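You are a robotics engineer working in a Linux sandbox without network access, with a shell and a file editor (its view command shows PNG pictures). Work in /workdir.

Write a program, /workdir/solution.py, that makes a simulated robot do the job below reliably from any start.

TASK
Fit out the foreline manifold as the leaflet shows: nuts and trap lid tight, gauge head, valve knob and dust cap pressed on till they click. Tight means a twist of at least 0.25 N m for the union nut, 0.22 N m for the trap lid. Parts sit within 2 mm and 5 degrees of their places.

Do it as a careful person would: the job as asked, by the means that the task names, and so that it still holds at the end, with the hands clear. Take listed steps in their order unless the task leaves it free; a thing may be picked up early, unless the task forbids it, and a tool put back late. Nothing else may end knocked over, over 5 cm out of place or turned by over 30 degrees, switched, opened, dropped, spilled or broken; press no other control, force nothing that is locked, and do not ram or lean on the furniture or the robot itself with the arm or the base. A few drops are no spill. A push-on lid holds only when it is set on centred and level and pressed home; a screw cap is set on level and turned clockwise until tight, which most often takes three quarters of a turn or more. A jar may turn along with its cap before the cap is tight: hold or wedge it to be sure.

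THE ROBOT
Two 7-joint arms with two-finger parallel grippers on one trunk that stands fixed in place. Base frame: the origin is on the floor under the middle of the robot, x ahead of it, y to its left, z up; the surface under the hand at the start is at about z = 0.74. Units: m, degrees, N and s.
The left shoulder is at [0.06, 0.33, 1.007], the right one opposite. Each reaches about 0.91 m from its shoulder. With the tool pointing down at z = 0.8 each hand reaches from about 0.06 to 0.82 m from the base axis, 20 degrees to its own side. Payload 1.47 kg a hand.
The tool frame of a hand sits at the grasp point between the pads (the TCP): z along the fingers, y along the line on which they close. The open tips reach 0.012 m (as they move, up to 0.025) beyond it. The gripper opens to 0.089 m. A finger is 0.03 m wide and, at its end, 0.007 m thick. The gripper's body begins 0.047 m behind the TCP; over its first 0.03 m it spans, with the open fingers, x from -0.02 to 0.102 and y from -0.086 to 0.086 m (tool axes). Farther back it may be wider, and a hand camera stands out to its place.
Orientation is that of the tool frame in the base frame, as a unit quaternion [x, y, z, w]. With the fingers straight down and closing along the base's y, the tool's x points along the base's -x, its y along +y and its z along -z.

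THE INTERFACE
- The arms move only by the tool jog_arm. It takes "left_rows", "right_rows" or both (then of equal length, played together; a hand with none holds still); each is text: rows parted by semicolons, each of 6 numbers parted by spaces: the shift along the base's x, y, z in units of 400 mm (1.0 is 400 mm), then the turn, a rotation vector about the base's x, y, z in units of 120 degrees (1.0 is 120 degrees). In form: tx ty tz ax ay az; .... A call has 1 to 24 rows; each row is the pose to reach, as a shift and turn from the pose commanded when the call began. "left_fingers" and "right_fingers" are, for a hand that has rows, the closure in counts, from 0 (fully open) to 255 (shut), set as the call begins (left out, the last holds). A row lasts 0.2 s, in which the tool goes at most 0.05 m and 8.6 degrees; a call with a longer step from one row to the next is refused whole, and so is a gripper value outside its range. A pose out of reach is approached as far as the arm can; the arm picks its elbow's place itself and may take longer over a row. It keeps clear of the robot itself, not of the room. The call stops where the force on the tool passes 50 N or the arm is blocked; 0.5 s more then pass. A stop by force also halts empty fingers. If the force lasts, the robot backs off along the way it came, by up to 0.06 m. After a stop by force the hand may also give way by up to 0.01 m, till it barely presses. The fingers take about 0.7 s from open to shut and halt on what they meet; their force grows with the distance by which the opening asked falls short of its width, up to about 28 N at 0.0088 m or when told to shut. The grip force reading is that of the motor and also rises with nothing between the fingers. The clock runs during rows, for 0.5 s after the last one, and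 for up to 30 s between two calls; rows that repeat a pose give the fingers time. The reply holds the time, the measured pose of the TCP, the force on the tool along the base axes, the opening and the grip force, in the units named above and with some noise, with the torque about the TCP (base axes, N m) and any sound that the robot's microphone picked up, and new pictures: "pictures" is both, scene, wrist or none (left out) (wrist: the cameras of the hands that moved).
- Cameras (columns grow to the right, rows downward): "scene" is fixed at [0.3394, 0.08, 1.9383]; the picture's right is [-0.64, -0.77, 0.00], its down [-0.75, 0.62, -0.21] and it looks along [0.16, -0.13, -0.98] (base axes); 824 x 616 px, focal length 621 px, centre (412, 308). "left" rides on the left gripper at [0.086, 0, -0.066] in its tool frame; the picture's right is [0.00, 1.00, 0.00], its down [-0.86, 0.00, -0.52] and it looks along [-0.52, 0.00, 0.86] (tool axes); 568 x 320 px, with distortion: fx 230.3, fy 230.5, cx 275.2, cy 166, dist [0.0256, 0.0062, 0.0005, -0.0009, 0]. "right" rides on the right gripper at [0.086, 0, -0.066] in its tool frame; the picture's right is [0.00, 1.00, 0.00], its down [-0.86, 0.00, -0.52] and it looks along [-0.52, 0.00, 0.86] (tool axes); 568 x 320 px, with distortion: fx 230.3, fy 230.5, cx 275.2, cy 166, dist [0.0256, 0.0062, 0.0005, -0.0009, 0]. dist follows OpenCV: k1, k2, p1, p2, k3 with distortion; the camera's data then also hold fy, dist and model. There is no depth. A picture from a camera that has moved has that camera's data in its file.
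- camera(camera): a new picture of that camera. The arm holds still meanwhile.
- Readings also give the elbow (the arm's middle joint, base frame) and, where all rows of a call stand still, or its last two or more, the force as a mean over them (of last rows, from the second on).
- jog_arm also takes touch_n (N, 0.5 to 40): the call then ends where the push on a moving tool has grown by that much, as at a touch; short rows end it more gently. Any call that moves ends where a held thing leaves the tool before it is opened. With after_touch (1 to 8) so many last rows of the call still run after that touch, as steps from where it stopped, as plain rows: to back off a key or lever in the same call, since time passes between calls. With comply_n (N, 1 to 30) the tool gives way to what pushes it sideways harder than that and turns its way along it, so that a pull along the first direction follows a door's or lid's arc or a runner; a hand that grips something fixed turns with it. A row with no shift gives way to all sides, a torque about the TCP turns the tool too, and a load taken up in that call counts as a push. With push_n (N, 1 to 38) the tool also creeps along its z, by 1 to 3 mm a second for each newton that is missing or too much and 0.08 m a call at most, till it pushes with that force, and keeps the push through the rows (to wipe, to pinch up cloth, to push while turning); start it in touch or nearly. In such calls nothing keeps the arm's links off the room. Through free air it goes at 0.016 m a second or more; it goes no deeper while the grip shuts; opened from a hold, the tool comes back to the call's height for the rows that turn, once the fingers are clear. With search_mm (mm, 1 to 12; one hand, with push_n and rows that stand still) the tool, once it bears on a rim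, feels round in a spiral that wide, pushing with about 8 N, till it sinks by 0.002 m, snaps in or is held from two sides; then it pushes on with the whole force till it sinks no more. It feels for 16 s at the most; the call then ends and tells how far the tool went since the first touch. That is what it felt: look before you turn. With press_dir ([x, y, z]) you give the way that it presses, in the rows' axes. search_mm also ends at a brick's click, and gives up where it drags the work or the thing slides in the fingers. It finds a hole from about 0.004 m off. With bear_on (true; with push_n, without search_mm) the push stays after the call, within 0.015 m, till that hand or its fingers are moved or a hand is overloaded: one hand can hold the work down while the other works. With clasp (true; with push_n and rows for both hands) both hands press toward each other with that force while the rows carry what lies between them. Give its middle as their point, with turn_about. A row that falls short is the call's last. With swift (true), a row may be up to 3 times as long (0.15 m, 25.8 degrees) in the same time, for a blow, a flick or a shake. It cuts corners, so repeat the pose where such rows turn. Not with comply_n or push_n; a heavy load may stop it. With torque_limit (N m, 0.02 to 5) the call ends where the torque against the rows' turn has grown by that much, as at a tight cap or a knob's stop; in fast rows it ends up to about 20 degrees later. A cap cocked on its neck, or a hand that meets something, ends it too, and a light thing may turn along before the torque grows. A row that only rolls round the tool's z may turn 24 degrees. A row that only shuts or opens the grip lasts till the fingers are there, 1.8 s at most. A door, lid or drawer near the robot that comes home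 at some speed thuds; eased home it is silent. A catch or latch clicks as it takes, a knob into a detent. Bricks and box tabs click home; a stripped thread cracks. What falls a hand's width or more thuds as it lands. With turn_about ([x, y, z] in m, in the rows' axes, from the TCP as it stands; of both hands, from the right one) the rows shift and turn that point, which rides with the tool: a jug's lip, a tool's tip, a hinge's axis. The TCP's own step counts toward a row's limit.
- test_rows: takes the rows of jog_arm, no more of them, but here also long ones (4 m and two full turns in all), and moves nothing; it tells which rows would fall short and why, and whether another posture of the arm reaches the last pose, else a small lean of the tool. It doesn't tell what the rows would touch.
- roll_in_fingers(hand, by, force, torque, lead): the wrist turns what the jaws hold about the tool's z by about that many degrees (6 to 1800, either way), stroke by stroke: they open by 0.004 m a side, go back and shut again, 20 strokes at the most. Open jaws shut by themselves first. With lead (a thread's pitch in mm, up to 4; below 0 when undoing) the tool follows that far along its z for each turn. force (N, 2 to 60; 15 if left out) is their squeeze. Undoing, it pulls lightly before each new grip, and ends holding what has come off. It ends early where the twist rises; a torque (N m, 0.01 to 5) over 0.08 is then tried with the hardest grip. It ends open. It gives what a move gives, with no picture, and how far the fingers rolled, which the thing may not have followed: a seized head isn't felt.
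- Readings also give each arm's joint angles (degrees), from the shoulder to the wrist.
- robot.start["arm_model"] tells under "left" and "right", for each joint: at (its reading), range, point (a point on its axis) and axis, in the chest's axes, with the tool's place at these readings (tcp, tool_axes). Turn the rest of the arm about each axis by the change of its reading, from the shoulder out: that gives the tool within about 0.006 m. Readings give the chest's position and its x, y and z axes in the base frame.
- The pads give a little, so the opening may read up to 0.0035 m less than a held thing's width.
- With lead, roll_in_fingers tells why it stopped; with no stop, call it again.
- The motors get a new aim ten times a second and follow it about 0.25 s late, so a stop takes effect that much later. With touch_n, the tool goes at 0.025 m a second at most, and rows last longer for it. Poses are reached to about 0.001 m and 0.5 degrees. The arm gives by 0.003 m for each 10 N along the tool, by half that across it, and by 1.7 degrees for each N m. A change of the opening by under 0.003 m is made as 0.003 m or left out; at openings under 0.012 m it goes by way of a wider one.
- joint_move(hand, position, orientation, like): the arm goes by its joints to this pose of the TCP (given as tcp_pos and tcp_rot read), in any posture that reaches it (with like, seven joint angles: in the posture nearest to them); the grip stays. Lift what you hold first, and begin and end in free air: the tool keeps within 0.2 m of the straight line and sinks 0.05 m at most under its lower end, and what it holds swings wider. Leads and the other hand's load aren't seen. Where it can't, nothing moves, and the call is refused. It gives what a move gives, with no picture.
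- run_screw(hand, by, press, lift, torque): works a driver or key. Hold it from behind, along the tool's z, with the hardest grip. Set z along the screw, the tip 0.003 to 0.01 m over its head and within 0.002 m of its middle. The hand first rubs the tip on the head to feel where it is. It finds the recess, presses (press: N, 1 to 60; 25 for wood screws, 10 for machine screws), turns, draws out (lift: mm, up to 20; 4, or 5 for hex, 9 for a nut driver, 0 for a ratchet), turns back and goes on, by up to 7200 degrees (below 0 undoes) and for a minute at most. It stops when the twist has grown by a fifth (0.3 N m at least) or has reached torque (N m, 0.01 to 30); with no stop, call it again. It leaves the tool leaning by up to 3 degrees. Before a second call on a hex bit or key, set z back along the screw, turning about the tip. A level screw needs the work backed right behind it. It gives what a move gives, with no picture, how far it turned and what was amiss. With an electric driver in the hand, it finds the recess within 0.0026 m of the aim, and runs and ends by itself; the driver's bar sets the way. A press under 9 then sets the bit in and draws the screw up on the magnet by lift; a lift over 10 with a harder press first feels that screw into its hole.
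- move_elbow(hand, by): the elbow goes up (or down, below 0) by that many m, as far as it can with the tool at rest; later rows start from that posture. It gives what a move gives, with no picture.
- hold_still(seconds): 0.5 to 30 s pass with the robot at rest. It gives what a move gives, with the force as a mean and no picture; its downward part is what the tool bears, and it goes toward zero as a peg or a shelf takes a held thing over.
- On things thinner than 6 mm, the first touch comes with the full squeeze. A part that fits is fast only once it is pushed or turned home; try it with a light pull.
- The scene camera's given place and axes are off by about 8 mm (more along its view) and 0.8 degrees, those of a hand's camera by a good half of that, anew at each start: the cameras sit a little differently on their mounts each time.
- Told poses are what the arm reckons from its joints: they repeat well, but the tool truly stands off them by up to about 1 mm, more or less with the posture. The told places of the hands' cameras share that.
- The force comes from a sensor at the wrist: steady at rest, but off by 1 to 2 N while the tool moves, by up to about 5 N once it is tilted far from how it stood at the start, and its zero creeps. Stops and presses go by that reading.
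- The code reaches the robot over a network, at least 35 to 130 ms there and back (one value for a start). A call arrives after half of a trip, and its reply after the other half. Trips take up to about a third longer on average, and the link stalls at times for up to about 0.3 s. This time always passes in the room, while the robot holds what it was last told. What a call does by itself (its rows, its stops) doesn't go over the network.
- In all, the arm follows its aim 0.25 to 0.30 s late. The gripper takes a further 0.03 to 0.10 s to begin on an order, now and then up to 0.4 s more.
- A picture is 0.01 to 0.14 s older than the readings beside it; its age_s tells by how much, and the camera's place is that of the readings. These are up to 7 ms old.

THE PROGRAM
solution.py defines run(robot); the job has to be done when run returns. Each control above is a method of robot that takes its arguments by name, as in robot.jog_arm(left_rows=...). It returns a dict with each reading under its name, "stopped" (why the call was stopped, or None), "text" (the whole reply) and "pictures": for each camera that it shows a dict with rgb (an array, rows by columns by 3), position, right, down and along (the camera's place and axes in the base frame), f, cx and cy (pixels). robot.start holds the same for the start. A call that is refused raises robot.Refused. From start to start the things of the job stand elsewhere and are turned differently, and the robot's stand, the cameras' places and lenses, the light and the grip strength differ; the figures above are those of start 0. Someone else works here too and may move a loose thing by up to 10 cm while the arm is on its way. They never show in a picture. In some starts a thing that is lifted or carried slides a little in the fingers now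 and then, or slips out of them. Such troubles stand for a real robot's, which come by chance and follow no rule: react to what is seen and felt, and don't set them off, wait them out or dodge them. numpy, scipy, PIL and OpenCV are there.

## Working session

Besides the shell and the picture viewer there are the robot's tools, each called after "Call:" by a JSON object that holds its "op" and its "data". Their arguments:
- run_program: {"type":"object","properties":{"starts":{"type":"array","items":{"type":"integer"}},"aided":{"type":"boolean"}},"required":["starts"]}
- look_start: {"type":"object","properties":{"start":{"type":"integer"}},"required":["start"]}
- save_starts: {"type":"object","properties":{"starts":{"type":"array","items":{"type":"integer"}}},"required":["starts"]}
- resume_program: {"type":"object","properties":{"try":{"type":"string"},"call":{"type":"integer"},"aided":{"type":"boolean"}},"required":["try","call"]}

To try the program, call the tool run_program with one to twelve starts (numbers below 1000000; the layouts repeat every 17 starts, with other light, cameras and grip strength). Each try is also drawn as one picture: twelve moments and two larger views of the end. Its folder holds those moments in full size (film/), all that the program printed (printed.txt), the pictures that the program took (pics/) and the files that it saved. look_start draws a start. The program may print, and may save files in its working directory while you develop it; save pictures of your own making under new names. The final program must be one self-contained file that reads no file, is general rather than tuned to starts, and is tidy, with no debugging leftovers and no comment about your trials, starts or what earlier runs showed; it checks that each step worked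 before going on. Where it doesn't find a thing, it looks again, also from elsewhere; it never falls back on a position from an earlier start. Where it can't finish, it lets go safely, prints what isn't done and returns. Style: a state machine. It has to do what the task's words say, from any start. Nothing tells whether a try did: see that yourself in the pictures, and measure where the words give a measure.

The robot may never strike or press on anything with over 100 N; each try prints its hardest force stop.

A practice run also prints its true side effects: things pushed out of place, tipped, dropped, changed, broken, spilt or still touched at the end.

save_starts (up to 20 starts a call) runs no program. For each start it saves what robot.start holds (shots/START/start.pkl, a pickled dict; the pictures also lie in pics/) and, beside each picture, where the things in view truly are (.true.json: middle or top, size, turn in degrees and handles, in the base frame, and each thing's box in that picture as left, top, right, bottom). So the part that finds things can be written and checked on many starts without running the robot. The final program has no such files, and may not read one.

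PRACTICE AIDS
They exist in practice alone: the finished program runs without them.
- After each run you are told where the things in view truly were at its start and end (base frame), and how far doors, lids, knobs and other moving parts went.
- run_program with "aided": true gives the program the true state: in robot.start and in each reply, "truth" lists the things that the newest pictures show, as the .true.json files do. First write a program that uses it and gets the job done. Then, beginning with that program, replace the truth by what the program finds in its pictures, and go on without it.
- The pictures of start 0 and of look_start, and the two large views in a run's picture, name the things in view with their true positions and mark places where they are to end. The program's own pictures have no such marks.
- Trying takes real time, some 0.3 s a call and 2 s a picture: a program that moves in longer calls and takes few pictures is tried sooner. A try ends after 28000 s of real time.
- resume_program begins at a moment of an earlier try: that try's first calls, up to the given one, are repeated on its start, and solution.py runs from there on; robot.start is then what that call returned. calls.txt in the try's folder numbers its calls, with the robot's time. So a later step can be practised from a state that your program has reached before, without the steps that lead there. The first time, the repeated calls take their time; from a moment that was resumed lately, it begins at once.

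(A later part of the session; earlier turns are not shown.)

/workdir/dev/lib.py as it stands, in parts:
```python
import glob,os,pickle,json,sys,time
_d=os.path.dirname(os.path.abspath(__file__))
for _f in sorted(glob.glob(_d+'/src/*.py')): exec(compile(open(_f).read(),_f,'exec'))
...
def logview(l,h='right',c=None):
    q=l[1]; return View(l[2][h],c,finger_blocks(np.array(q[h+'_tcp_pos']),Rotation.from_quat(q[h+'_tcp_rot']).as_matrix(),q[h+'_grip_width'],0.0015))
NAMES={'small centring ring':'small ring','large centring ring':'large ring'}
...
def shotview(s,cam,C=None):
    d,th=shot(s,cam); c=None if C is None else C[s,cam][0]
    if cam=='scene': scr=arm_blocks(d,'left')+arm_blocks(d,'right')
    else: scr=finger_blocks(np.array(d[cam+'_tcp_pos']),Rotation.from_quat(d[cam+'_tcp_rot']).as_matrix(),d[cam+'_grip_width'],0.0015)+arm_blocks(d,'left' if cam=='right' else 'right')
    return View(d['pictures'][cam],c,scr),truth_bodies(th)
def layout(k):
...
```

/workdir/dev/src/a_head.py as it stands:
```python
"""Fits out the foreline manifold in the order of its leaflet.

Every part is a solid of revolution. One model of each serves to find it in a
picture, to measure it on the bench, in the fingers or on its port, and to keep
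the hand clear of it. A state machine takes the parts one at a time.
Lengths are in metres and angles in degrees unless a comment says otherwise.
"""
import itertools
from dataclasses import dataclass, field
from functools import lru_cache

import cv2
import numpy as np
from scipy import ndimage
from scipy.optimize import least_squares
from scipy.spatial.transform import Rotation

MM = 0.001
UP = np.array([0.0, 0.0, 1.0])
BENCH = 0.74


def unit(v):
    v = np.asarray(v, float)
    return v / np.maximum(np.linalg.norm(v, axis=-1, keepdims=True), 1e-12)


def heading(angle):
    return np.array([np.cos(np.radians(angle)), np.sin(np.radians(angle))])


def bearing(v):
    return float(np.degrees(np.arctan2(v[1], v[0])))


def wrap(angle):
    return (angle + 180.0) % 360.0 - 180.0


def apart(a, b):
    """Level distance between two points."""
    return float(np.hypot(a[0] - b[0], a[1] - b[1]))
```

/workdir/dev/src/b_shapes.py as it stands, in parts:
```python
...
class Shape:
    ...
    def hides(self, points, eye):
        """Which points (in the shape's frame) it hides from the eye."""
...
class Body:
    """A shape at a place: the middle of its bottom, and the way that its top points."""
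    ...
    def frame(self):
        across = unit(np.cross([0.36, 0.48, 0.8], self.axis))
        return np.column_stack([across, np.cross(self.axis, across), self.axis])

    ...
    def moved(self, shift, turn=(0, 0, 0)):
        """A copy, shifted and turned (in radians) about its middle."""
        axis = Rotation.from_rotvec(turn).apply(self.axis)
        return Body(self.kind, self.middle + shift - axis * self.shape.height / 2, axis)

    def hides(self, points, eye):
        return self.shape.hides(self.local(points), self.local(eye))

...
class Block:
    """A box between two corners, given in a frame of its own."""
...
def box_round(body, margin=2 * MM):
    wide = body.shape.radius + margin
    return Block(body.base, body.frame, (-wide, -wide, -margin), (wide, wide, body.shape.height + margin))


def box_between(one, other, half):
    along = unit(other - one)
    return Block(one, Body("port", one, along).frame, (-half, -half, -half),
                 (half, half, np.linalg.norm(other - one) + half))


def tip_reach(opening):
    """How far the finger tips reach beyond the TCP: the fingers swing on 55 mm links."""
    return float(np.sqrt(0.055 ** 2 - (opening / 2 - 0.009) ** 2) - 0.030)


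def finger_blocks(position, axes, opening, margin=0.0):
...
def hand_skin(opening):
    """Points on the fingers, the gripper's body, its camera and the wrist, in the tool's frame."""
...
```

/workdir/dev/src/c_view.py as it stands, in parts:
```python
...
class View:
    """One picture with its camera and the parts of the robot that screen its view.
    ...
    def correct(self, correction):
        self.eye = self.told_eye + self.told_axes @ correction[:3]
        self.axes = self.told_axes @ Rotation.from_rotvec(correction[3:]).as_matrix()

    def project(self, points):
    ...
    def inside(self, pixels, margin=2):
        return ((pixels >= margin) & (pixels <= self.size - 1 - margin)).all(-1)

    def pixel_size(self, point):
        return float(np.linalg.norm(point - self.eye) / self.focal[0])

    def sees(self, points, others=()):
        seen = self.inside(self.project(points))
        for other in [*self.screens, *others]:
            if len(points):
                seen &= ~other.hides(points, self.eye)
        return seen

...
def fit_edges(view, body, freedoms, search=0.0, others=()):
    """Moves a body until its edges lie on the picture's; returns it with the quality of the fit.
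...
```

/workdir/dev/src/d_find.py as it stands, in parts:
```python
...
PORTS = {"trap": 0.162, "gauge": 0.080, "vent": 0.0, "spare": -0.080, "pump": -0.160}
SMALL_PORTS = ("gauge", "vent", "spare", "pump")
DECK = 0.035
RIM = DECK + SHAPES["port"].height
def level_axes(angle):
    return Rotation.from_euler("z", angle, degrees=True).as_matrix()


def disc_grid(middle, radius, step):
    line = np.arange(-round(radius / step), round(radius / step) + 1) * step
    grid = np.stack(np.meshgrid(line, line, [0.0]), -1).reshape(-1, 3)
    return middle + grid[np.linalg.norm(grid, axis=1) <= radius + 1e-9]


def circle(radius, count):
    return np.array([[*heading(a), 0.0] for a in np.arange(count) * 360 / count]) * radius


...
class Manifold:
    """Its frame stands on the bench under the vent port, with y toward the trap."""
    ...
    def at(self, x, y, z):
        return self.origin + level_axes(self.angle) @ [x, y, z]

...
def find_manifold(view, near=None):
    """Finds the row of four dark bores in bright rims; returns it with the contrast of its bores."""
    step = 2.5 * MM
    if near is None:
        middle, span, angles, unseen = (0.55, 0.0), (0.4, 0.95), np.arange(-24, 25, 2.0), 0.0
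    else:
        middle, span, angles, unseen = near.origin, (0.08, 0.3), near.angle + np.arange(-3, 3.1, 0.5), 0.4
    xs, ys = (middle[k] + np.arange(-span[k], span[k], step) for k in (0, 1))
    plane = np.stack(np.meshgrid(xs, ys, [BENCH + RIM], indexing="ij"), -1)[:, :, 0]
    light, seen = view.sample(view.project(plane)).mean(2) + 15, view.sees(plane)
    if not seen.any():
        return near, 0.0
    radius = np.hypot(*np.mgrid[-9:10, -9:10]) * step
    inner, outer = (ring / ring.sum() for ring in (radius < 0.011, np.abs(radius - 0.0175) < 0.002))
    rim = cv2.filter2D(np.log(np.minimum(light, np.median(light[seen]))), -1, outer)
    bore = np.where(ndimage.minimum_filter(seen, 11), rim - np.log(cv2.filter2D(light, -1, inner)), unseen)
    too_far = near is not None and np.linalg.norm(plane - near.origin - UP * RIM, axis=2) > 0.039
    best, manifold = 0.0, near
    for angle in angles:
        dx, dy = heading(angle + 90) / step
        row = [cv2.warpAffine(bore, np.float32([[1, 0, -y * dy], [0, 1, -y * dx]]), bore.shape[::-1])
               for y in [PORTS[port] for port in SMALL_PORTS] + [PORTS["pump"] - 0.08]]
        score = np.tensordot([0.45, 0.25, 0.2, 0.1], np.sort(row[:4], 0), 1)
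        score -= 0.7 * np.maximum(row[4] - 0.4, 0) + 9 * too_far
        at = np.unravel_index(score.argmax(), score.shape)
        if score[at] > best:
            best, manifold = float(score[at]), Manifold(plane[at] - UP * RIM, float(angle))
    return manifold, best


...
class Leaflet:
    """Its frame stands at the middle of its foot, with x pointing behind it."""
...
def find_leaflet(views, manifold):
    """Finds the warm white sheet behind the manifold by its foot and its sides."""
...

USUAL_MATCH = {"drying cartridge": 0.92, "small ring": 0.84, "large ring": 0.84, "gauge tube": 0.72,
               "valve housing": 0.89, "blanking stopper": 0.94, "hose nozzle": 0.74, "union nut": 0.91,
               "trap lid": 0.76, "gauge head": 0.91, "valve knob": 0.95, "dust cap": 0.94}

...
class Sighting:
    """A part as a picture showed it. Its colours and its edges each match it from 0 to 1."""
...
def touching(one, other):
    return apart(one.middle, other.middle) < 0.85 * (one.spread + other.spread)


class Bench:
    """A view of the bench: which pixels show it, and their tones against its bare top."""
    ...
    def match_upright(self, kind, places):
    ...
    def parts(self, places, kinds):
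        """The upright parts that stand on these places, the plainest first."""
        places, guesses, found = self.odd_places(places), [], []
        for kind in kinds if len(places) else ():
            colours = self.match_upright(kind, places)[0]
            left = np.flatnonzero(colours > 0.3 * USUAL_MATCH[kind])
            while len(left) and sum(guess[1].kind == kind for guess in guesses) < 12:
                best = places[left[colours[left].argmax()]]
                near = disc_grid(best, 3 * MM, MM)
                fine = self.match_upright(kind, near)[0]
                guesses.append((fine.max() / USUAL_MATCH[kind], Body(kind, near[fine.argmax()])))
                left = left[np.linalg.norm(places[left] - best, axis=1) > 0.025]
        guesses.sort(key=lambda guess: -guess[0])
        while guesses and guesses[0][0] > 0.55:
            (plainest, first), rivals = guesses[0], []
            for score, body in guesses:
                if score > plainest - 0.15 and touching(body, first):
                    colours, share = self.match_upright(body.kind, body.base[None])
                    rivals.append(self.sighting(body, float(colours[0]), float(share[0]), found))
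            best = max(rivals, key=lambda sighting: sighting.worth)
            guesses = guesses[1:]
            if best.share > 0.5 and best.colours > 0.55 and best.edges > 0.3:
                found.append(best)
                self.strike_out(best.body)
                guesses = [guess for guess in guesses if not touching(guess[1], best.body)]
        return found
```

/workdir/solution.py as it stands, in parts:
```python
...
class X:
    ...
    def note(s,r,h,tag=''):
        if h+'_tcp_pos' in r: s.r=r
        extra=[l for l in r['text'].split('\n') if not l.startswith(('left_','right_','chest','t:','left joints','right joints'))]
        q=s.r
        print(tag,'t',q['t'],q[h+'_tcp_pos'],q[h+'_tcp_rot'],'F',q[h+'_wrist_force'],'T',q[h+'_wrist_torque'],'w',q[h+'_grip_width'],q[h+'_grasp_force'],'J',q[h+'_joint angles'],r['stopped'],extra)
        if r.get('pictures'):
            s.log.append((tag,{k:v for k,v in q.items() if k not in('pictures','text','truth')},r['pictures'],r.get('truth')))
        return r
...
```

View /tmp/a.png

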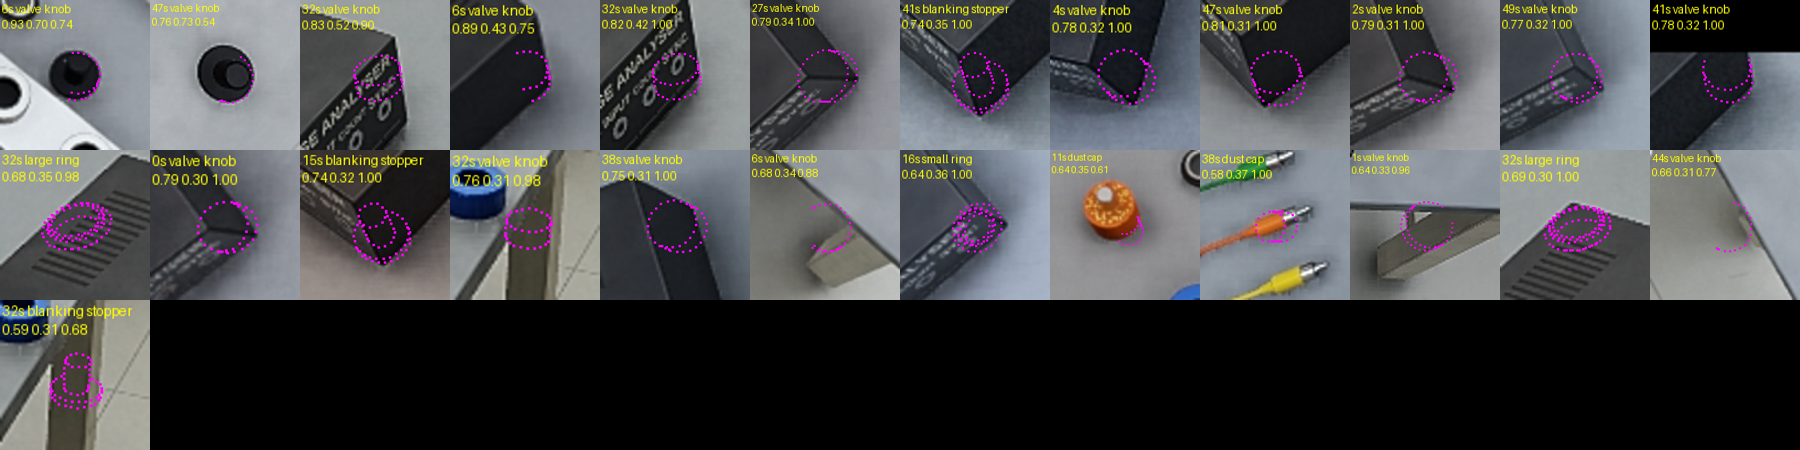

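```bash
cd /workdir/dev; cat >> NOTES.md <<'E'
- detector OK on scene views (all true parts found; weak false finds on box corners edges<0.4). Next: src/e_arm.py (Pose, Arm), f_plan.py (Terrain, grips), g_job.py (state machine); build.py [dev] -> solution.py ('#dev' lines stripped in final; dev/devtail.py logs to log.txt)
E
python - <<'E'
s=open('src/a_head.py').read()
s=s.replace('from scipy.spatial.transform','from scipy.spatial import ConvexHull\nfrom scipy.spatial.transform')
s=s.replace('from dataclasses import dataclass, field','from dataclasses import dataclass, field, replace')
open('src/a_head.py','w').write(s)
s=open('src/d_find.py').read()
s=s.replace("best.share > 0.5 and best.colours > 0.55 and best.edges > 0.3","best.share > 0.5 and best.worth > 0.85 and best.edges > 0.33")
s=s.replace("near.angle + np.arange(-3, 3.1, 0.5), 0.4","[near.angle], 0.4").replace("np.arange(-24, 25, 2.0)","np.arange(-21, 22, 1.5)")
open('src/d_find.py','w').write(s)
E
cat > src/e_arm.py <<'E'


# ---------------------------------------------------------------- the arms

class Trouble(Exception):
    """A step did not go as it should."""


class Dropped(Trouble):
    """The part has left the fingers."""


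@dataclass(eq=False)
class Pose:
    """A place of the TCP. The yaw is the bearing of the camera; the fingers tilt toward it."""
    position: np.ndarray
    yaw: float
    tilt: float = 0.0

    @property
    def axes(self):
        return Rotation.from_euler("yz", [-self.tilt, self.yaw], degrees=True).as_matrix() * [1, -1, -1]

    def shifted(self, shift):
        return replace(self, position=self.position + shift)

    def at_height(self, height):
        return self.shifted(UP * (height - self.position[2]))

    def carry(self, points):
        return points @ self.axes.T + self.position


class Arm:
    """One arm with its gripper and camera. Its twist is the yaw against the way the arm points."""
    STRETCH, WRIST_BACK, WRIST_ASIDE = 0.636, 0.247, 0.076

    def __init__(self, robot, side, readings):
        model = robot.start["arm_model"][side]
        self.robot, self.side, self.readings = robot, side, readings
        self.shoulder = np.add(readings["chest position"], model["point"][1])
        self.sense = -np.sign(np.dot(model["axis"][6], model["tool_axes"][2]))
        self.correction = np.zeros(6)
        self.calibrated = False
        self.rims = {}
        self.load = None
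        self.sounds = []

    def read(self, name):
        return np.array(self.readings[f"{self.side}_{name}"], float)

    @property
    def position(self):
        return self.read("tcp_pos")

    @property
    def axes(self):
        return Rotation.from_quat(self.read("tcp_rot")).as_matrix()

    @property
    def pose(self):
        camera = self.axes[:, 0]
        tilt = float(np.degrees(np.arcsin(camera[2])))
        return Pose(self.position, bearing(camera), tilt if abs(tilt) > 2 else 0.0)

    @property
    def opening(self):
        return float(self.read("grip_width"))

    @property
    def wrist_angle(self):
        return float(self.sense * self.read("joint angles")[6])

    @property
    def held(self):
        """The part in the fingers, in the base frame."""
        return Body(self.load.kind, self.position + self.axes @ self.load.base, self.axes @ self.load.axis)

    def take_up(self, body):
        self.load = Body(body.kind, (body.base - self.position) @ self.axes, body.axis @ self.axes)

    def aim(self, point):
        return bearing(point - self.shoulder)

    def twist(self, pose):
        return wrap(pose.yaw - self.aim(pose.position))

    def stretch(self, pose):
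        """How far from the shoulder the wrist is at this pose."""
        along = pose.axes[:, 2]
        back = self.shoulder - pose.position + along * self.WRIST_BACK
        return float(np.hypot(back @ along, np.linalg.norm(np.cross(back, along)) - self.WRIST_ASIDE))

    def reaches(self, pose):
        return 0.11 < self.stretch(pose) < self.STRETCH and abs(self.twist(pose)) <= 150

    def blocks(self):
        """Boxes round the whole arm."""
        elbow, wrist = self.read("elbow"), self.position - 0.26 * self.axes[:, 2]
        return [box_between(self.shoulder - 0.2 * UP, self.shoulder, 0.07),
                box_between(self.shoulder, elbow, 0.08), box_between(elbow, wrist, 0.1),
                Block(self.position, self.axes, (-0.06, -0.095, -0.3), (0.125, 0.095, 0.03))]

    def look(self):
        screens = finger_blocks(self.position, self.axes, self.opening, 1.2 * MM)
        return View(self.robot.camera(camera=self.side)["pictures"][self.side], self.correction, screens)

    def note(self, reply):
        self.readings.update(reply)
        self.sounds += [line for line in reply["text"].splitlines() if line.startswith("heard")]
        if self.load and self.opening < HOLDS[self.load.kind].width / 2:
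            raise Dropped(f"the {self.load.kind} left the fingers")
        return reply["stopped"]

    def send(self, steps, opening=None, **options):
        """Runs rows of a shift and a rotation vector from here; returns why they stopped, if they did."""
        rows = "; ".join(" ".join(f"{v:.6f}" for v in (*np.divide(shift, 0.4), *np.divide(turn, 120)))
                         for shift, turn in steps)
        options[f"{self.side}_rows"] = rows
        if opening is not None:
            options[f"{self.side}_fingers"] = int(np.clip(round((0.0887 - opening) / 0.000349), 0, 255))
        return self.note(self.robot.jog_arm(**options))

    def step_to(self, pose):
        turn = Rotation.from_matrix(pose.axes @ self.axes.T).as_rotvec(degrees=True)
        return pose.position - self.position, turn

    def set_fingers(self, opening):
        self.send([(np.zeros(3), np.zeros(3))], opening)

    def let_go(self, opening):
        self.load = None
        self.set_fingers(opening)

    def rest(self, seconds=0.5):
        self.note(self.robot.hold_still(seconds=seconds))

    def slide(self, pose, pace=0.04, **options):
        """Goes straight to a pose nearby, by `pace` a row; returns why it stopped, if it did."""
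        shift, turn = self.step_to(pose)
        count = max(int(np.linalg.norm(shift) / pace), int(np.linalg.norm(turn) / 8)) + 1
        count = min(count, 24)
        return self.send([(shift * k / count, turn * k / count) for k in range(1, count + 1)], **options)

    def go(self, pose, pace=0.04, **options):
        stopped = self.slide(pose, pace, **options)
        if stopped:
            raise Trouble(f"the {self.side} hand was stopped: {stopped}")

    def path(self, start, goal, count):
        """Poses along a straight way that bends round the shoulder and keeps the wrist off its stops."""
        first = self.twist(start)
        first += 360 * round((self.wrist_angle - first) / 360)
        poses = []
        for share in np.linspace(0, 1, count + 1)[1:]:
            position = start.position + share * (goal.position - start.position)
            least = min(0.24, apart(start.position, self.shoulder), apart(goal.position, self.shoulder))
            radius = max(apart(position, self.shoulder), least)
            position[:2] = self.shoulder[:2] + heading(self.aim(position)) * radius
            yaw = self.aim(position) + first + share * (self.twist(goal) - first)
            poses.append(Pose(position, yaw, start.tilt + share * (goal.tilt - start.tilt)))
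        return poses

    def swing(self, goal, opening=None):
        """Goes along the path to a pose, in free air."""
        start = self.pose
        fine = [start] + self.path(start, goal, 120)
        effort = np.cumsum([max(np.linalg.norm(b.position - a.position) / 0.04,
                                np.hypot(wrap(b.yaw - a.yaw), b.tilt - a.tilt) / 7) + 1e-6
                            for a, b in zip(fine, fine[1:])])
        marks = np.linspace(0, effort[-1], int(effort[-1]) + 2)[1:]
        poses = [fine[min(k + 1, 120)] for k in np.searchsorted(effort, marks)]
        for first in range(0, len(poses), 22):
            stopped = self.send([self.step_to(pose) for pose in poses[first:first + 22]], opening)
            shift, turn = self.step_to(poses[first:first + 22][-1])
            if stopped or np.linalg.norm(shift) > 6 * MM or np.linalg.norm(turn) > 4:
                raise Trouble(f"the {self.side} hand did not get there: {stopped or 'out of reach'}")

    def roll(self, angle, pace=22.0, sink=0.0, **options):
        """Turns the tool about its own axis; a positive angle is anticlockwise from above."""
        axis, count = -self.axes[:, 2], min(24, int(abs(angle) / pace) + 1)
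        return self.send([(-axis * sink * k / count, axis * angle * k / count)
                          for k in range(1, count + 1)], **options)

    def feel_down(self, pose, slack=3 * MM):
        """Comes down on something that should be touched at this pose; returns whether it was."""
        if self.position[2] > pose.position[2] + slack + MM:
            if self.slide(pose.shifted(UP * slack), 5 * MM, touch_n=4):
                return True
        return bool(self.slide(pose.shifted(-UP * slack), MM, touch_n=3))
E
cat > src/f_plan.py <<'E'


# ---------------------------------------------------------------- grips and free ways

@dataclass(frozen=True)
class Hold:
    """The band by which a part is taken: its width, and its lower and upper edge over the part's bottom."""
    width: float
    low: float
    high: float


HOLDS = {kind: Hold(*np.multiply(band, MM)) for kind, band in {
    "drying cartridge": (12.7, 36.5, 46), "small ring": (34.7, 2.5, 8), "large ring": (48.0, 2.5, 8),
    "gauge tube": (23.8, 12, 40), "valve housing": (23.8, 12, 35), "blanking stopper": (19.6, 10, 31),
    "hose nozzle": (23.7, 10, 29), "union nut": (51.0, 7, 24), "trap lid": (57.4, 7, 25),
    "gauge head": (39.1, 10, 36), "valve knob": (34.0, 3, 15), "dust cap": (20.5, 5, 22)}.items()}
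PAD = 0.015


def tip_drop(opening, tilt):
    """How far under the TCP the lowest corner of a finger is."""
    across, along = heading(tilt)
    return tip_reach(opening) * across + PAD * abs(along)


def grip_pose(body, yaw, tilt):
    """The pose in which the shut fingers hold an upright part by its band."""
    hold, (cos, sin) = HOLDS[body.kind], heading(tilt)
    behind = min(PAD * cos, 0.25 * (hold.high - hold.low) * cos / max(sin, 1e-6))
    low = hold.low - (MM if tilt else 0)
    corner = body.base + np.append(-behind * heading(yaw), low)
    pose = Pose(corner, yaw, tilt)
    return pose.shifted(pose.axes @ [PAD, 0, -tip_reach(hold.width)])


def skin_of(opening, load=None):
    """Points on the hand and on the part in it, in the tool's frame."""
    points = hand_skin(round(opening, 3))
    if load is None:
        return points
    rings = [circle(load.shape.radius, 16) + UP * z for z in (0, load.shape.height)]
    return np.concatenate([points, np.concatenate(rings) @ load.frame.T + load.base])


class Terrain:
    """What the hand has to keep clear of. Beyond the work area low things may stand unseen."""

    def __init__(self, manifold, leaflet, area, bodies):
        self.manifold, self.leaflet, self.area = manifold, leaflet, area
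        posts = []
        for body in bodies:
            shape = body.shape
            if body.lean > 10:
                posts.append((*body.middle[:2], body.spread, body.middle[2] + body.stature / 2))
                continue
            upper = shape.corners[shape.corners[:, 1] > shape.wall, 0].max(initial=0.0)
            posts += [(*body.base[:2], shape.radius, body.base[2] + shape.wall),
                      (*body.base[:2], upper, body.base[2] + shape.height)]
        self.posts = np.array(posts)

    def clearance(self, points):
        """The least distance from any of the points to anything but the bench itself."""
        points = points[points[:, 2] < BENCH + 0.3]
        if not len(points):
            return 1.0
        sheet = (points - self.leaflet.origin) @ self.leaflet.axes
        gaps = [np.max([-sheet[:, 0], np.abs(sheet[:, 1]) - Leaflet.HALF,
                        points[:, 2] - BENCH - 0.27], 0).min() - 4 * MM]
        points = points[points[:, 2] < BENCH + 0.16]
        if len(points):
            for block in self.manifold.blocks():
                local = (points - block.origin) @ block.axes
                outside = np.maximum(np.maximum(block.low - local, local - block.high), 0)
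                gaps.append(np.linalg.norm(outside, axis=1).min())
            within = 0.09 - (points[:, :2] @ self.area[:, :2].T + self.area[:, 2]).max(1)
            gaps.append(np.maximum(np.maximum(within, points[:, 2] - BENCH - 0.11), 6 * MM).min())
            near = ((self.posts[:, :2] > points[:, :2].min(0) - 0.06)
                    & (self.posts[:, :2] < points[:, :2].max(0) + 0.06)).all(1)
            for x, y, radius, top in self.posts[near]:
                low = points[points[:, 2] < top + 0.03]
                aside = np.maximum(np.hypot(low[:, 0] - x, low[:, 1] - y) - radius, 0)
                gaps.append(np.hypot(aside, np.maximum(low[:, 2] - top, 0)).min(initial=1.0))
        return float(min(gaps))


@dataclass(eq=False)
class Grip:
    """A way for an arm to take a part off the bench or to set it there."""
    arm: Arm
    body: Body
    pose: Pose
    opening: float
    clearance: float
    cost: float

    @property
    def above(self):
        """The pose over it with the finger tips higher than any loose part."""
        return self.pose.at_height(BENCH + 0.062 + tip_drop(self.opening, self.pose.tilt))


def grips(arm, body, terrain, tilts, yaws=None):
    """The ways to take an upright part at the least tilt that allows a good one, the best first."""
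    found, wide = [], 2 * body.shape.radius
    sight = body.base + np.concatenate([circle(body.shape.radius, 8) + UP * z for z in (0.004, body.shape.wall)])
    for tilt in tilts:
        twists = np.arange(-150, 151, 10) if tilt <= 10 else np.arange(-60, 61, 10)
        for yaw in arm.aim(body.base) + twists if yaws is None else yaws:
            pose = grip_pose(body, yaw, tilt)
            grip = Grip(arm, body, pose, wide + 0.016, 0.0, 0.0)
            if not (arm.reaches(pose) and arm.reaches(grip.above.shifted(UP * 0.02))):
                continue
            for grip.opening in (wide + 0.016, wide + 0.009):
                lowest = pose.at_height(body.base[2] + tip_drop(grip.opening, tilt))
                grip.clearance = terrain.clearance(lowest.carry(skin_of(grip.opening)))
                if grip.clearance > 8 * MM:
                    break
            if grip.clearance > 2.5 * MM:
                eye = pose.carry(np.array([0.086, 0, -0.066]))
                hidden = terrain.manifold.blocks()[0].hides(sight, eye).mean()
                grip.cost = (60 * MM / min(grip.clearance, 0.016) + 0.3 * tilt + 10 * hidden
                             + max(abs(arm.twist(pose)) - 110, 0) / 12 + abs(wrap(yaw - arm.pose.yaw)) / 120
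                             + 1.5 * (grip.opening < wide + 0.012))
                found.append(grip)
        if any(grip.clearance > 8 * MM for grip in found):
            break
    return sorted(found, key=lambda grip: grip.cost)


def travel(arm, goal, terrain, opening=None):
    """Takes the hand to a pose in free air: up as far as need be, across and down."""
    start = arm.pose
    skin = skin_of(max(arm.opening, opening or 0.0), arm.load)
    skin = skin[skin[:, 2] > -0.13]
    count = int(apart(start.position, goal.position) / 0.015 + abs(arm.twist(goal) - arm.wrist_angle) / 8) + 2
    way = np.concatenate([pose.at_height(0.0).carry(skin) for pose in [start] + arm.path(start, goal, count)])
    height = max(BENCH + 0.06 - way[:, 2].min(), min(start.position[2], goal.position[2]))
    while terrain.clearance(way + UP * height) < 0.01 and height < BENCH + 0.33:
        height += 0.008
    if start.position[2] < height - 2 * MM:
        arm.go(start.at_height(height))
    if goal.position[2] > height - 2 * MM:
        arm.swing(goal, opening)
    else:
        arm.swing(goal.at_height(height), opening)
        arm.go(goal, 0.03)


# ---------------------------------------------------------------- camera calibration

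def bore_marks(view, manifold, search):
    """Where the middles of the small ports' rims show in a view."""
    marks = []
    for port in SMALL_PORTS:
        socket = manifold.socket(port)
        rim = socket.base + UP * socket.shape.height
        if view.sees(rim + circle(0.015, 8)).all() and view.pixel_size(rim) < 2.6 * MM:
            body, quality = fit_edges(view, socket, LEVEL * 3 * MM, search)
            if quality > 0.3:
                marks.append((view, port, view.project(body.base + UP * body.shape.height)))
    return marks


def adjust(marks, manifold, camera_doubt, manifold_doubt):
    """The camera's correction and the manifold's place that agree best with the marks."""
    doubts = np.concatenate([np.repeat(camera_doubt, 3), manifold_doubt])

    def solution(x):
        values = x * doubts
        return values[:6], Manifold(manifold.origin + values[6:9], manifold.angle + values[9])

    def misses(x):
        correction, placed = solution(x)
        for view in {mark[0] for mark in marks}:
            view.correct(correction)
        return np.concatenate([(view.project(placed.at(0, PORTS[port], RIM)) - pixel) / 0.4
                               for view, port, pixel in marks] + [x])

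    x = least_squares(misses, np.zeros(10), loss="soft_l1", f_scale=2.0).x
    return (*solution(x), 0.4 * float(np.median(np.abs(misses(x)[:-10]))) if marks else np.inf)
E
cat > src/g_job.py <<'E'


# ---------------------------------------------------------------- the job

@dataclass(frozen=True)
class Fit:
    """Heights of a part's bottom over the rim of its port, and how it is made fast.

    It meets its mate at `entry` if it is off centre, rests at `seat`, and ends at `home`.
    """
    entry: float
    seat: float
    home: float
    torque: float = 0.0
    clicks: bool = False


def fit(entry, seat, home=None, **fastening):
    return Fit(entry * MM, seat * MM, (seat if home is None else home) * MM, **fastening)


FITS = {
    "drying cartridge": fit(0, -36), "small ring": fit(0, -3), "large ring": fit(0, -3),
    "gauge tube": fit(8, 5), "valve housing": fit(8, 5),
    "blanking stopper": fit(8, 5), "hose nozzle": fit(8, 5),
    "union nut": fit(0, -2.5, -9, torque=0.25), "trap lid": fit(0, -2.5, -9, torque=0.22),
    "gauge head": fit(57, 47, 45, clicks=True), "valve knob": fit(51, 42.7, 41, clicks=True),
    "dust cap": fit(56, 38, 36, clicks=True),
}
LEAFLET_STEPS = (
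    (2, "drying cartridge", "trap"),
    (3, "large ring", "trap"), *((3, "small ring", port) for port in SMALL_PORTS),
    (4, "gauge tube", "gauge"), (4, "valve housing", "vent"),
    (4, "blanking stopper", "spare"), (4, "hose nozzle", "pump"),
    (5, "trap lid", "trap"), *((5, "union nut", port) for port in SMALL_PORTS),
    (6, "gauge head", "gauge"), (6, "valve knob", "vent"), (6, "dust cap", "pump"),
)
TILTS = (0, 5, 10, 15, 20, 25, 30, 35, 40, 45)
PITCH = 2.2 * MM
SETBACKS = 10


@dataclass(eq=False)
class Task:
    step: int
    kind: str
    port: str
    body: Body = None
    done: bool = False
    setbacks: int = 0

    def __str__(self):
        return f"{self.kind} on the {self.port} port"


class Job:
    """The state machine. Each state is a method that returns the next one, or None at the end."""

    def __init__(self, robot):
        readings = dict(robot.start)
        self.robot = robot
        self.arms = [Arm(robot, side, readings) for side in ("right", "left")]
        self.tasks = [Task(*entry) for entry in LEAFLET_STEPS]
        self.manifold = self.leaflet = None
        self.scene_correction = np.zeros(6)
        self.loose = []
        self.footprint = []
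        self.arm = self.task = self.grip = None
        self.relay = False
        self.spurned = []
        self.lookouts = None
        self.lost_at = None

    def run(self):
        state = self.find_work
        while state:
            dev("STATE", state.__name__, self.task, self.arm and self.arm.side)  #dev
            try:
                state = state()
            except (Trouble, self.robot.Refused) as trouble:
                print(f"setback: {trouble}")
                state = self.after(trouble)
        self.finish()

    # ------------------------------------------------------------ what is known

    @property
    def open_tasks(self):
        return [task for task in self.tasks if not task.done]

    def home_of(self, task):
        socket = self.manifold.socket(task.port)
        return Body(task.kind, socket.base + UP * (socket.shape.height + FITS[task.kind].home))

    def built(self, finished=False):
        """The ports with what is on them now, or with what will be on them in the end."""
        return ([self.manifold.socket(port) for port in PORTS]
                + [task.body or self.home_of(task) for task in self.tasks if task.body or finished])

    def stack_top(self, port):
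        bodies = [self.manifold.socket(port)] + [t.body for t in self.tasks if t.port == port and t.body]
        return max(body.base[2] + body.shape.height for body in bodies)

    def work_area(self):
        """The edges of the part of the bench that is known to hold only things of the job."""
        corners = [self.manifold.at(x, y, 0) for x in (-0.1, 0.1) for y in (-0.21, 0.21)]
        corners += self.footprint + [s.body.base for s in self.loose if s.worth > 1.05]
        return ConvexHull(np.array(corners)[:, :2]).equations

    def terrain(self, without=None, finished=False):
        loose = [s.body for s in self.loose if s.body is not without]
        return Terrain(self.manifold, self.leaflet, self.work_area(), self.built(finished) + loose)

    def in_zone(self, points):
        local = (points - self.manifold.origin) @ level_axes(self.manifold.angle)
        return (np.abs(local[..., 0] - 0.01) < 0.34) & (np.abs(local[..., 1]) < 0.56)

    def scene(self):
        picture = self.robot.camera(camera="scene")["pictures"]["scene"]
        return View(picture, self.scene_correction, [b for arm in self.arms for b in arm.blocks()])

    def bench(self, view, extra=()):
        blocks = self.manifold.blocks() + self.leaflet.blocks() + [box_round(b) for b in [*self.built(), *extra]]
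        return Bench(view, self.in_zone, blocks)

    def survey(self, view, middle, radius, extra=()):
        """Brings the list of loose parts up to date within a circle."""
        bench, places = self.bench(view, extra), disc_grid(middle * [1, 1, 0] + UP * BENCH, radius, 4 * MM)
        places = places[self.in_zone(places) & view.inside(view.project(places))]
        seen = bench.parts(places, dict.fromkeys(task.kind for task in self.open_tasks if not task.body))
        dev("SEEN", [(s.body.kind, s.body.base[:2].round(4).tolist(), round(s.colours, 2), round(s.edges, 2), round(s.share, 2)) for s in seen])  #dev
        for old in list(self.loose):
            new = [s for s in seen if touching(s.body, old.body)]
            if any(s.share < 0.8 for s in new) and old.share > new[0].share:
                seen = [s for s in seen if s not in new]
            elif new or (apart(old.body.base, middle) < radius - 0.01
                         and bench.match_upright(old.body.kind, old.body.base[None])[1][0] > 0.8):
                self.loose.remove(old)
        self.loose += seen
        return seen

    def sightings(self, kind):
        """The likeliest parts of a kind, no more than are still wanted."""
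        wanted = sum(task.kind == kind and not task.body for task in self.tasks)
        return sorted((s for s in self.loose if s.body.kind == kind), key=lambda s: -s.worth)[:wanted]

    # ------------------------------------------------------------ moves that several states use

    def park(self, arm):
        aim = 55 * np.sign(arm.shoulder[1])
        spot = arm.shoulder + np.append(0.27 * heading(aim), 0.07)
        if np.linalg.norm(arm.position - spot) > 0.02:
            goal = Pose(spot, aim + np.clip(arm.wrist_angle, -90, 90))
            if self.leaflet:
                travel(arm, goal, self.terrain())
            else:
                arm.swing(goal)

    def use(self, arm):
        for other in self.arms:
            if other is not arm:
                self.park(other)
        self.arm = arm

    def within_reach(self, arm, point, twist=0.0):
        """The upright pose nearest to a point that the arm reaches."""
        aim, radius = arm.aim(point), max(apart(point, arm.shoulder), 0.25)
        while True:
            pose = Pose(np.append(arm.shoulder[:2] + heading(aim) * radius, point[2]), aim + twist)
            if arm.stretch(pose) < arm.STRETCH - 0.01:
                return pose
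            radius -= 0.01

    def port_yaw(self, point):
        """The yaw at a port: the fingers close across the manifold, clear of the next ports."""
        aim = self.arm.aim(point)
        return min((self.manifold.angle + side for side in (90, -90)), key=lambda yaw: abs(wrap(yaw - aim))
                   + 1000 * (abs(wrap(yaw - aim)) > 135) + abs(wrap(yaw - aim) - self.arm.wrist_angle))

    def serves(self, arm, port):
        return arm.stretch(Pose(self.manifold.at(0, PORTS[port], 0.2), 0.0)) < arm.STRETCH + 0.006

    # ------------------------------------------------------------ states: finding the work

    def find_work(self):
        for arm in self.arms:
            self.park(arm)
        views = [self.scene()]
        manifold, contrast = find_manifold(views[0])
        lookouts = [(arm, y, twist) for twist in (140, -100) for y in (0.1, 0.35) for arm in self.arms]
        while contrast < 0.9 and lookouts:
            arm, y, twist = lookouts.pop(0)
            self.use(arm)
            arm.swing(self.within_reach(arm, np.array([0.5, y * np.sign(arm.shoulder[1]), BENCH + 0.32]), twist))
            views.append(arm.look())
            manifold, contrast = max((manifold, contrast), find_manifold(views[-1]), key=lambda pair: pair[1])
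        if contrast < 0.6:
            print("the manifold is not to be seen")
            return None
        self.manifold, (self.leaflet, _) = manifold, find_leaflet(views, manifold)
        dev("MANIFOLD", manifold, contrast, self.leaflet)  #dev
        self.first_scene = views[0]
        self.scene_marks = bore_marks(views[0], manifold, 4 * MM)
        return self.calibrate

    def calibrate(self):
        """Learns how each hand's camera sits, and where the hand finds the rims of its ports."""
        for arm in sorted(self.arms, key=lambda arm: apart(arm.shoulder, self.manifold.origin)):
            if not arm.calibrated and any(self.serves(arm, port) for port in PORTS):
                self.calibrate_arm(arm)
        for port in PORTS:
            if not any(port in arm.rims for arm in self.arms):
                print(f"no hand reaches the {port} port")
                return None
        self.scene_correction = adjust(self.scene_marks, self.manifold, (0.007, 0.008), [1e-5] * 4)[0]
        self.first_scene.correct(self.scene_correction)
        self.leaflet, contrast = find_leaflet([self.first_scene], self.manifold)
        dev("LEAFLET", self.leaflet, contrast, self.scene_correction)  #dev
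        self.survey(self.first_scene, self.manifold.origin, 0.66)
        self.footprint = [s.body.base for s in self.loose if s.worth > 1.05]
        return self.choose

    def calibrate_arm(self, arm):
        self.use(arm)
        ports = [port for port in PORTS if self.serves(arm, port)]
        nearest = min(SMALL_PORTS, key=lambda port: apart(self.manifold.socket(port).base, arm.shoulder))
        anchor, marks = self.manifold.at(0, np.clip(PORTS[nearest], -0.1, 0.02), 0.19), []
        for twist in np.array([110, 0, -110]) * (1 if arm.wrist_angle > 0 else -1):
            travel(arm, self.within_reach(arm, anchor, twist), self.terrain(), 0.085)
            view = arm.look()
            guess, contrast = find_manifold(view, self.manifold)
            if contrast > 0.45:
                marks += bore_marks(view, guess, 5 * MM)
        doubt = (0.004, 0.006)
        arm.correction, self.manifold, miss = adjust(marks, self.manifold, doubt, (0.02, 0.02, 0.001, 1.5))
        dev("CAL1", arm.side, len(marks), miss, arm.correction, self.manifold)  #dev
        if len(marks) < 4 or miss > 1:
            raise Trouble(f"the {arm.side} camera does not show the ports clearly")
        for port in ports:
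            marks += self.measure_port(port)
        level = np.mean([rim[2] - self.manifold.socket(port).shape.height - DECK for port, rim in arm.rims.items()])
        felt = Manifold(np.append(self.manifold.origin[:2], level), self.manifold.angle)
        arm.correction, placed, miss = adjust(marks, felt, doubt, (0.005, 0.005, 0.0001, 0.5))
        dev("CAL2", arm.side, len(marks), miss, arm.correction, placed, {p: ((r - placed.at(0, PORTS[p], RIM)) * 1e3).round(2).tolist() for p, r in arm.rims.items()})  #dev
        self.manifold = Manifold(np.append(placed.origin[:2], BENCH), placed.angle)
        arm.calibrated = True

    def measure_port(self, port):
        """Looks at a port from two opposite sides, which cancels the camera's errors, and feels its rim."""
        arm, socket, marks, middles = self.arm, self.manifold.socket(port), [], []
        top = socket.base + UP * socket.shape.height
        pose = Pose(top + UP * 0.06, arm.aim(top) + (90 if arm.wrist_angle > 0 else -90))
        travel(arm, pose, self.terrain(), 0.07)
        for turn in (0, -2 * arm.twist(pose)):
            if turn:
                arm.roll(turn)
            view = arm.look()
            body, quality = fit_edges(view, socket, LEVEL * 2 * MM, 3 * MM)
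            dev("PORT", port, ((body.base - socket.base) * 1e3).round(2), round(quality, 2))  #dev
            middles.append(body.base if quality > 0.25 else socket.base)
            marks += bore_marks(view, self.manifold, 2 * MM)
        middle, opening = np.mean(middles, 0), 2 * socket.shape.radius - 0.013
        touch = Pose(np.append(middle[:2], top[2] + tip_reach(opening)), arm.pose.yaw)
        arm.go(touch.shifted(UP * 0.008), 0.015, opening=opening)
        if not arm.feel_down(touch, 4 * MM):
            raise Trouble(f"the rim of the {port} port is not where it seemed")
        arm.rims[port] = np.append(middle[:2], arm.position[2] - tip_reach(arm.opening))
        dev("RIM", port, arm.rims[port], arm.read("wrist_force"))  #dev
        return marks

    # ------------------------------------------------------------ states: choosing and finding a part

    def ways_to_take(self, body, terrain, arms, tilts):
        found = [grip for arm in arms for grip in grips(arm, body, terrain, tilts)]
        for grip in found:
            grip.cost += 3 * (grip.arm is not self.arm) + 30 * (not grip.arm.calibrated)
            grip.cost += 12 * sum(arm is grip.arm and apart(pose.position, grip.pose.position) < 0.03
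                                  and abs(wrap(pose.yaw - grip.pose.yaw)) < 35 for arm, pose in self.spurned)
        return found

    def shut_in(self):
        """A part that the fitted manifold would make hard to take, with its task."""
        for task in self.open_tasks:
            for sighting in self.sightings(task.kind):
                terrain = self.terrain(sighting.body, finished=True)
                if not any(grip.clearance > 7 * MM for arm in self.arms
                           for grip in grips(arm, sighting.body, terrain, TILTS)):
                    return task, sighting
        return None, None

    def choose(self):
        """Picks the next part of the leaflet's present step, and the hand and grip for it."""
        if not self.open_tasks:
            return None
        step, options = self.open_tasks[0].step, []
        tasks = [task for task in self.open_tasks if task.step == step]
        early, sighting = self.shut_in() if step == 4 and len(tasks) == 4 else (None, None)
        for task in [early] if early else tasks:
            servers = [arm for arm in self.arms if task.port in arm.rims and (task.step == step)]
            for sighting in [sighting] if early else self.sightings(task.kind):
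                terrain = self.terrain(sighting.body)
                direct = self.ways_to_take(sighting.body, terrain, servers, [0])
                extra = 10 * apart(sighting.body.base, self.manifold.socket(task.port).base) - 50 * bool(early)
                options += [(grip.cost + extra, task, grip, False) for grip in direct]
                if not any(grip.cost < 15 for grip in direct):
                    options += [(grip.cost + extra + 15, task, grip, True)
                                for grip in self.ways_to_take(sighting.body, terrain, self.arms, TILTS)]
            if options and min(option[0] for option in options) < 12:
                break
        if not options:
            self.task = tasks[0]
            if self.sightings(self.task.kind):
                self.loose.remove(self.sightings(self.task.kind)[0])
                raise Trouble(f"no hand can get at the {self.task.kind}")
            return self.search
        _, self.task, self.grip, self.relay = min(options, key=lambda option: option[0])
        dev("CHOSE", self.task, self.grip.arm.side, self.grip.body.base.round(4), "yaw %.0f tilt %.0f clr %.1f cost %.1f" % (self.grip.pose.yaw, self.grip.pose.tilt, self.grip.clearance * 1e3, self.grip.cost), "relay" * self.relay, "early" * bool(early))  #dev
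        return self.approach

    def search(self):
        """Looks for a missing part: first with the scene camera, then from lookouts over the bench."""
        if self.lookouts is None:
            for arm in self.arms:
                self.park(arm)
            self.survey(self.scene(), self.manifold.origin, 0.66)
            spots = [self.manifold.at(x, y, 0.19) for x in (-0.16, 0.05) for y in np.linspace(-0.4, 0.4, 5)]
            self.lookouts = sorted(spots, key=lambda spot: apart(spot, self.manifold.origin if self.lost_at is None
                                                                 else self.lost_at))
        elif self.lookouts:
            spot = self.lookouts.pop(0)
            self.use(min(self.arms, key=lambda arm: apart(arm.shoulder, spot) + (not arm.calibrated)))
            twist = (20, -70, 70, 130, -130)[self.task.setbacks % 5]
            travel(self.arm, self.within_reach(self.arm, spot, twist), self.terrain(), 0.085)
            self.survey(self.arm.look(), spot, 0.22)
        else:
            self.lookouts = None
            raise Trouble(f"the {self.task.kind} is not to be seen")
        return self.choose

    def approach(self):
        """Looks at the part from just above it, since it may have been moved."""
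        grip, arm = self.grip, self.grip.arm
        self.use(arm)
        travel(arm, grip.above, self.terrain(), grip.opening)
        seen = self.survey(arm.look(), grip.body.base, 0.13)
        self.lost_at = grip.body.base
        for sighting in seen:
            if sighting.body.kind == self.task.kind and apart(sighting.body.base, grip.body.base) < 0.02:
                again = grips(arm, sighting.body, self.terrain(sighting.body), [grip.pose.tilt], [grip.pose.yaw])
                dev("AGAIN", ((sighting.body.base - grip.body.base) * 1e3).round(1), again and again[0].clearance)  #dev
                if again and again[0].clearance > 0.6 * min(grip.clearance, 0.01):
                    self.grip = again[0]
                    return self.take
        self.spurned.append((arm, grip.pose))
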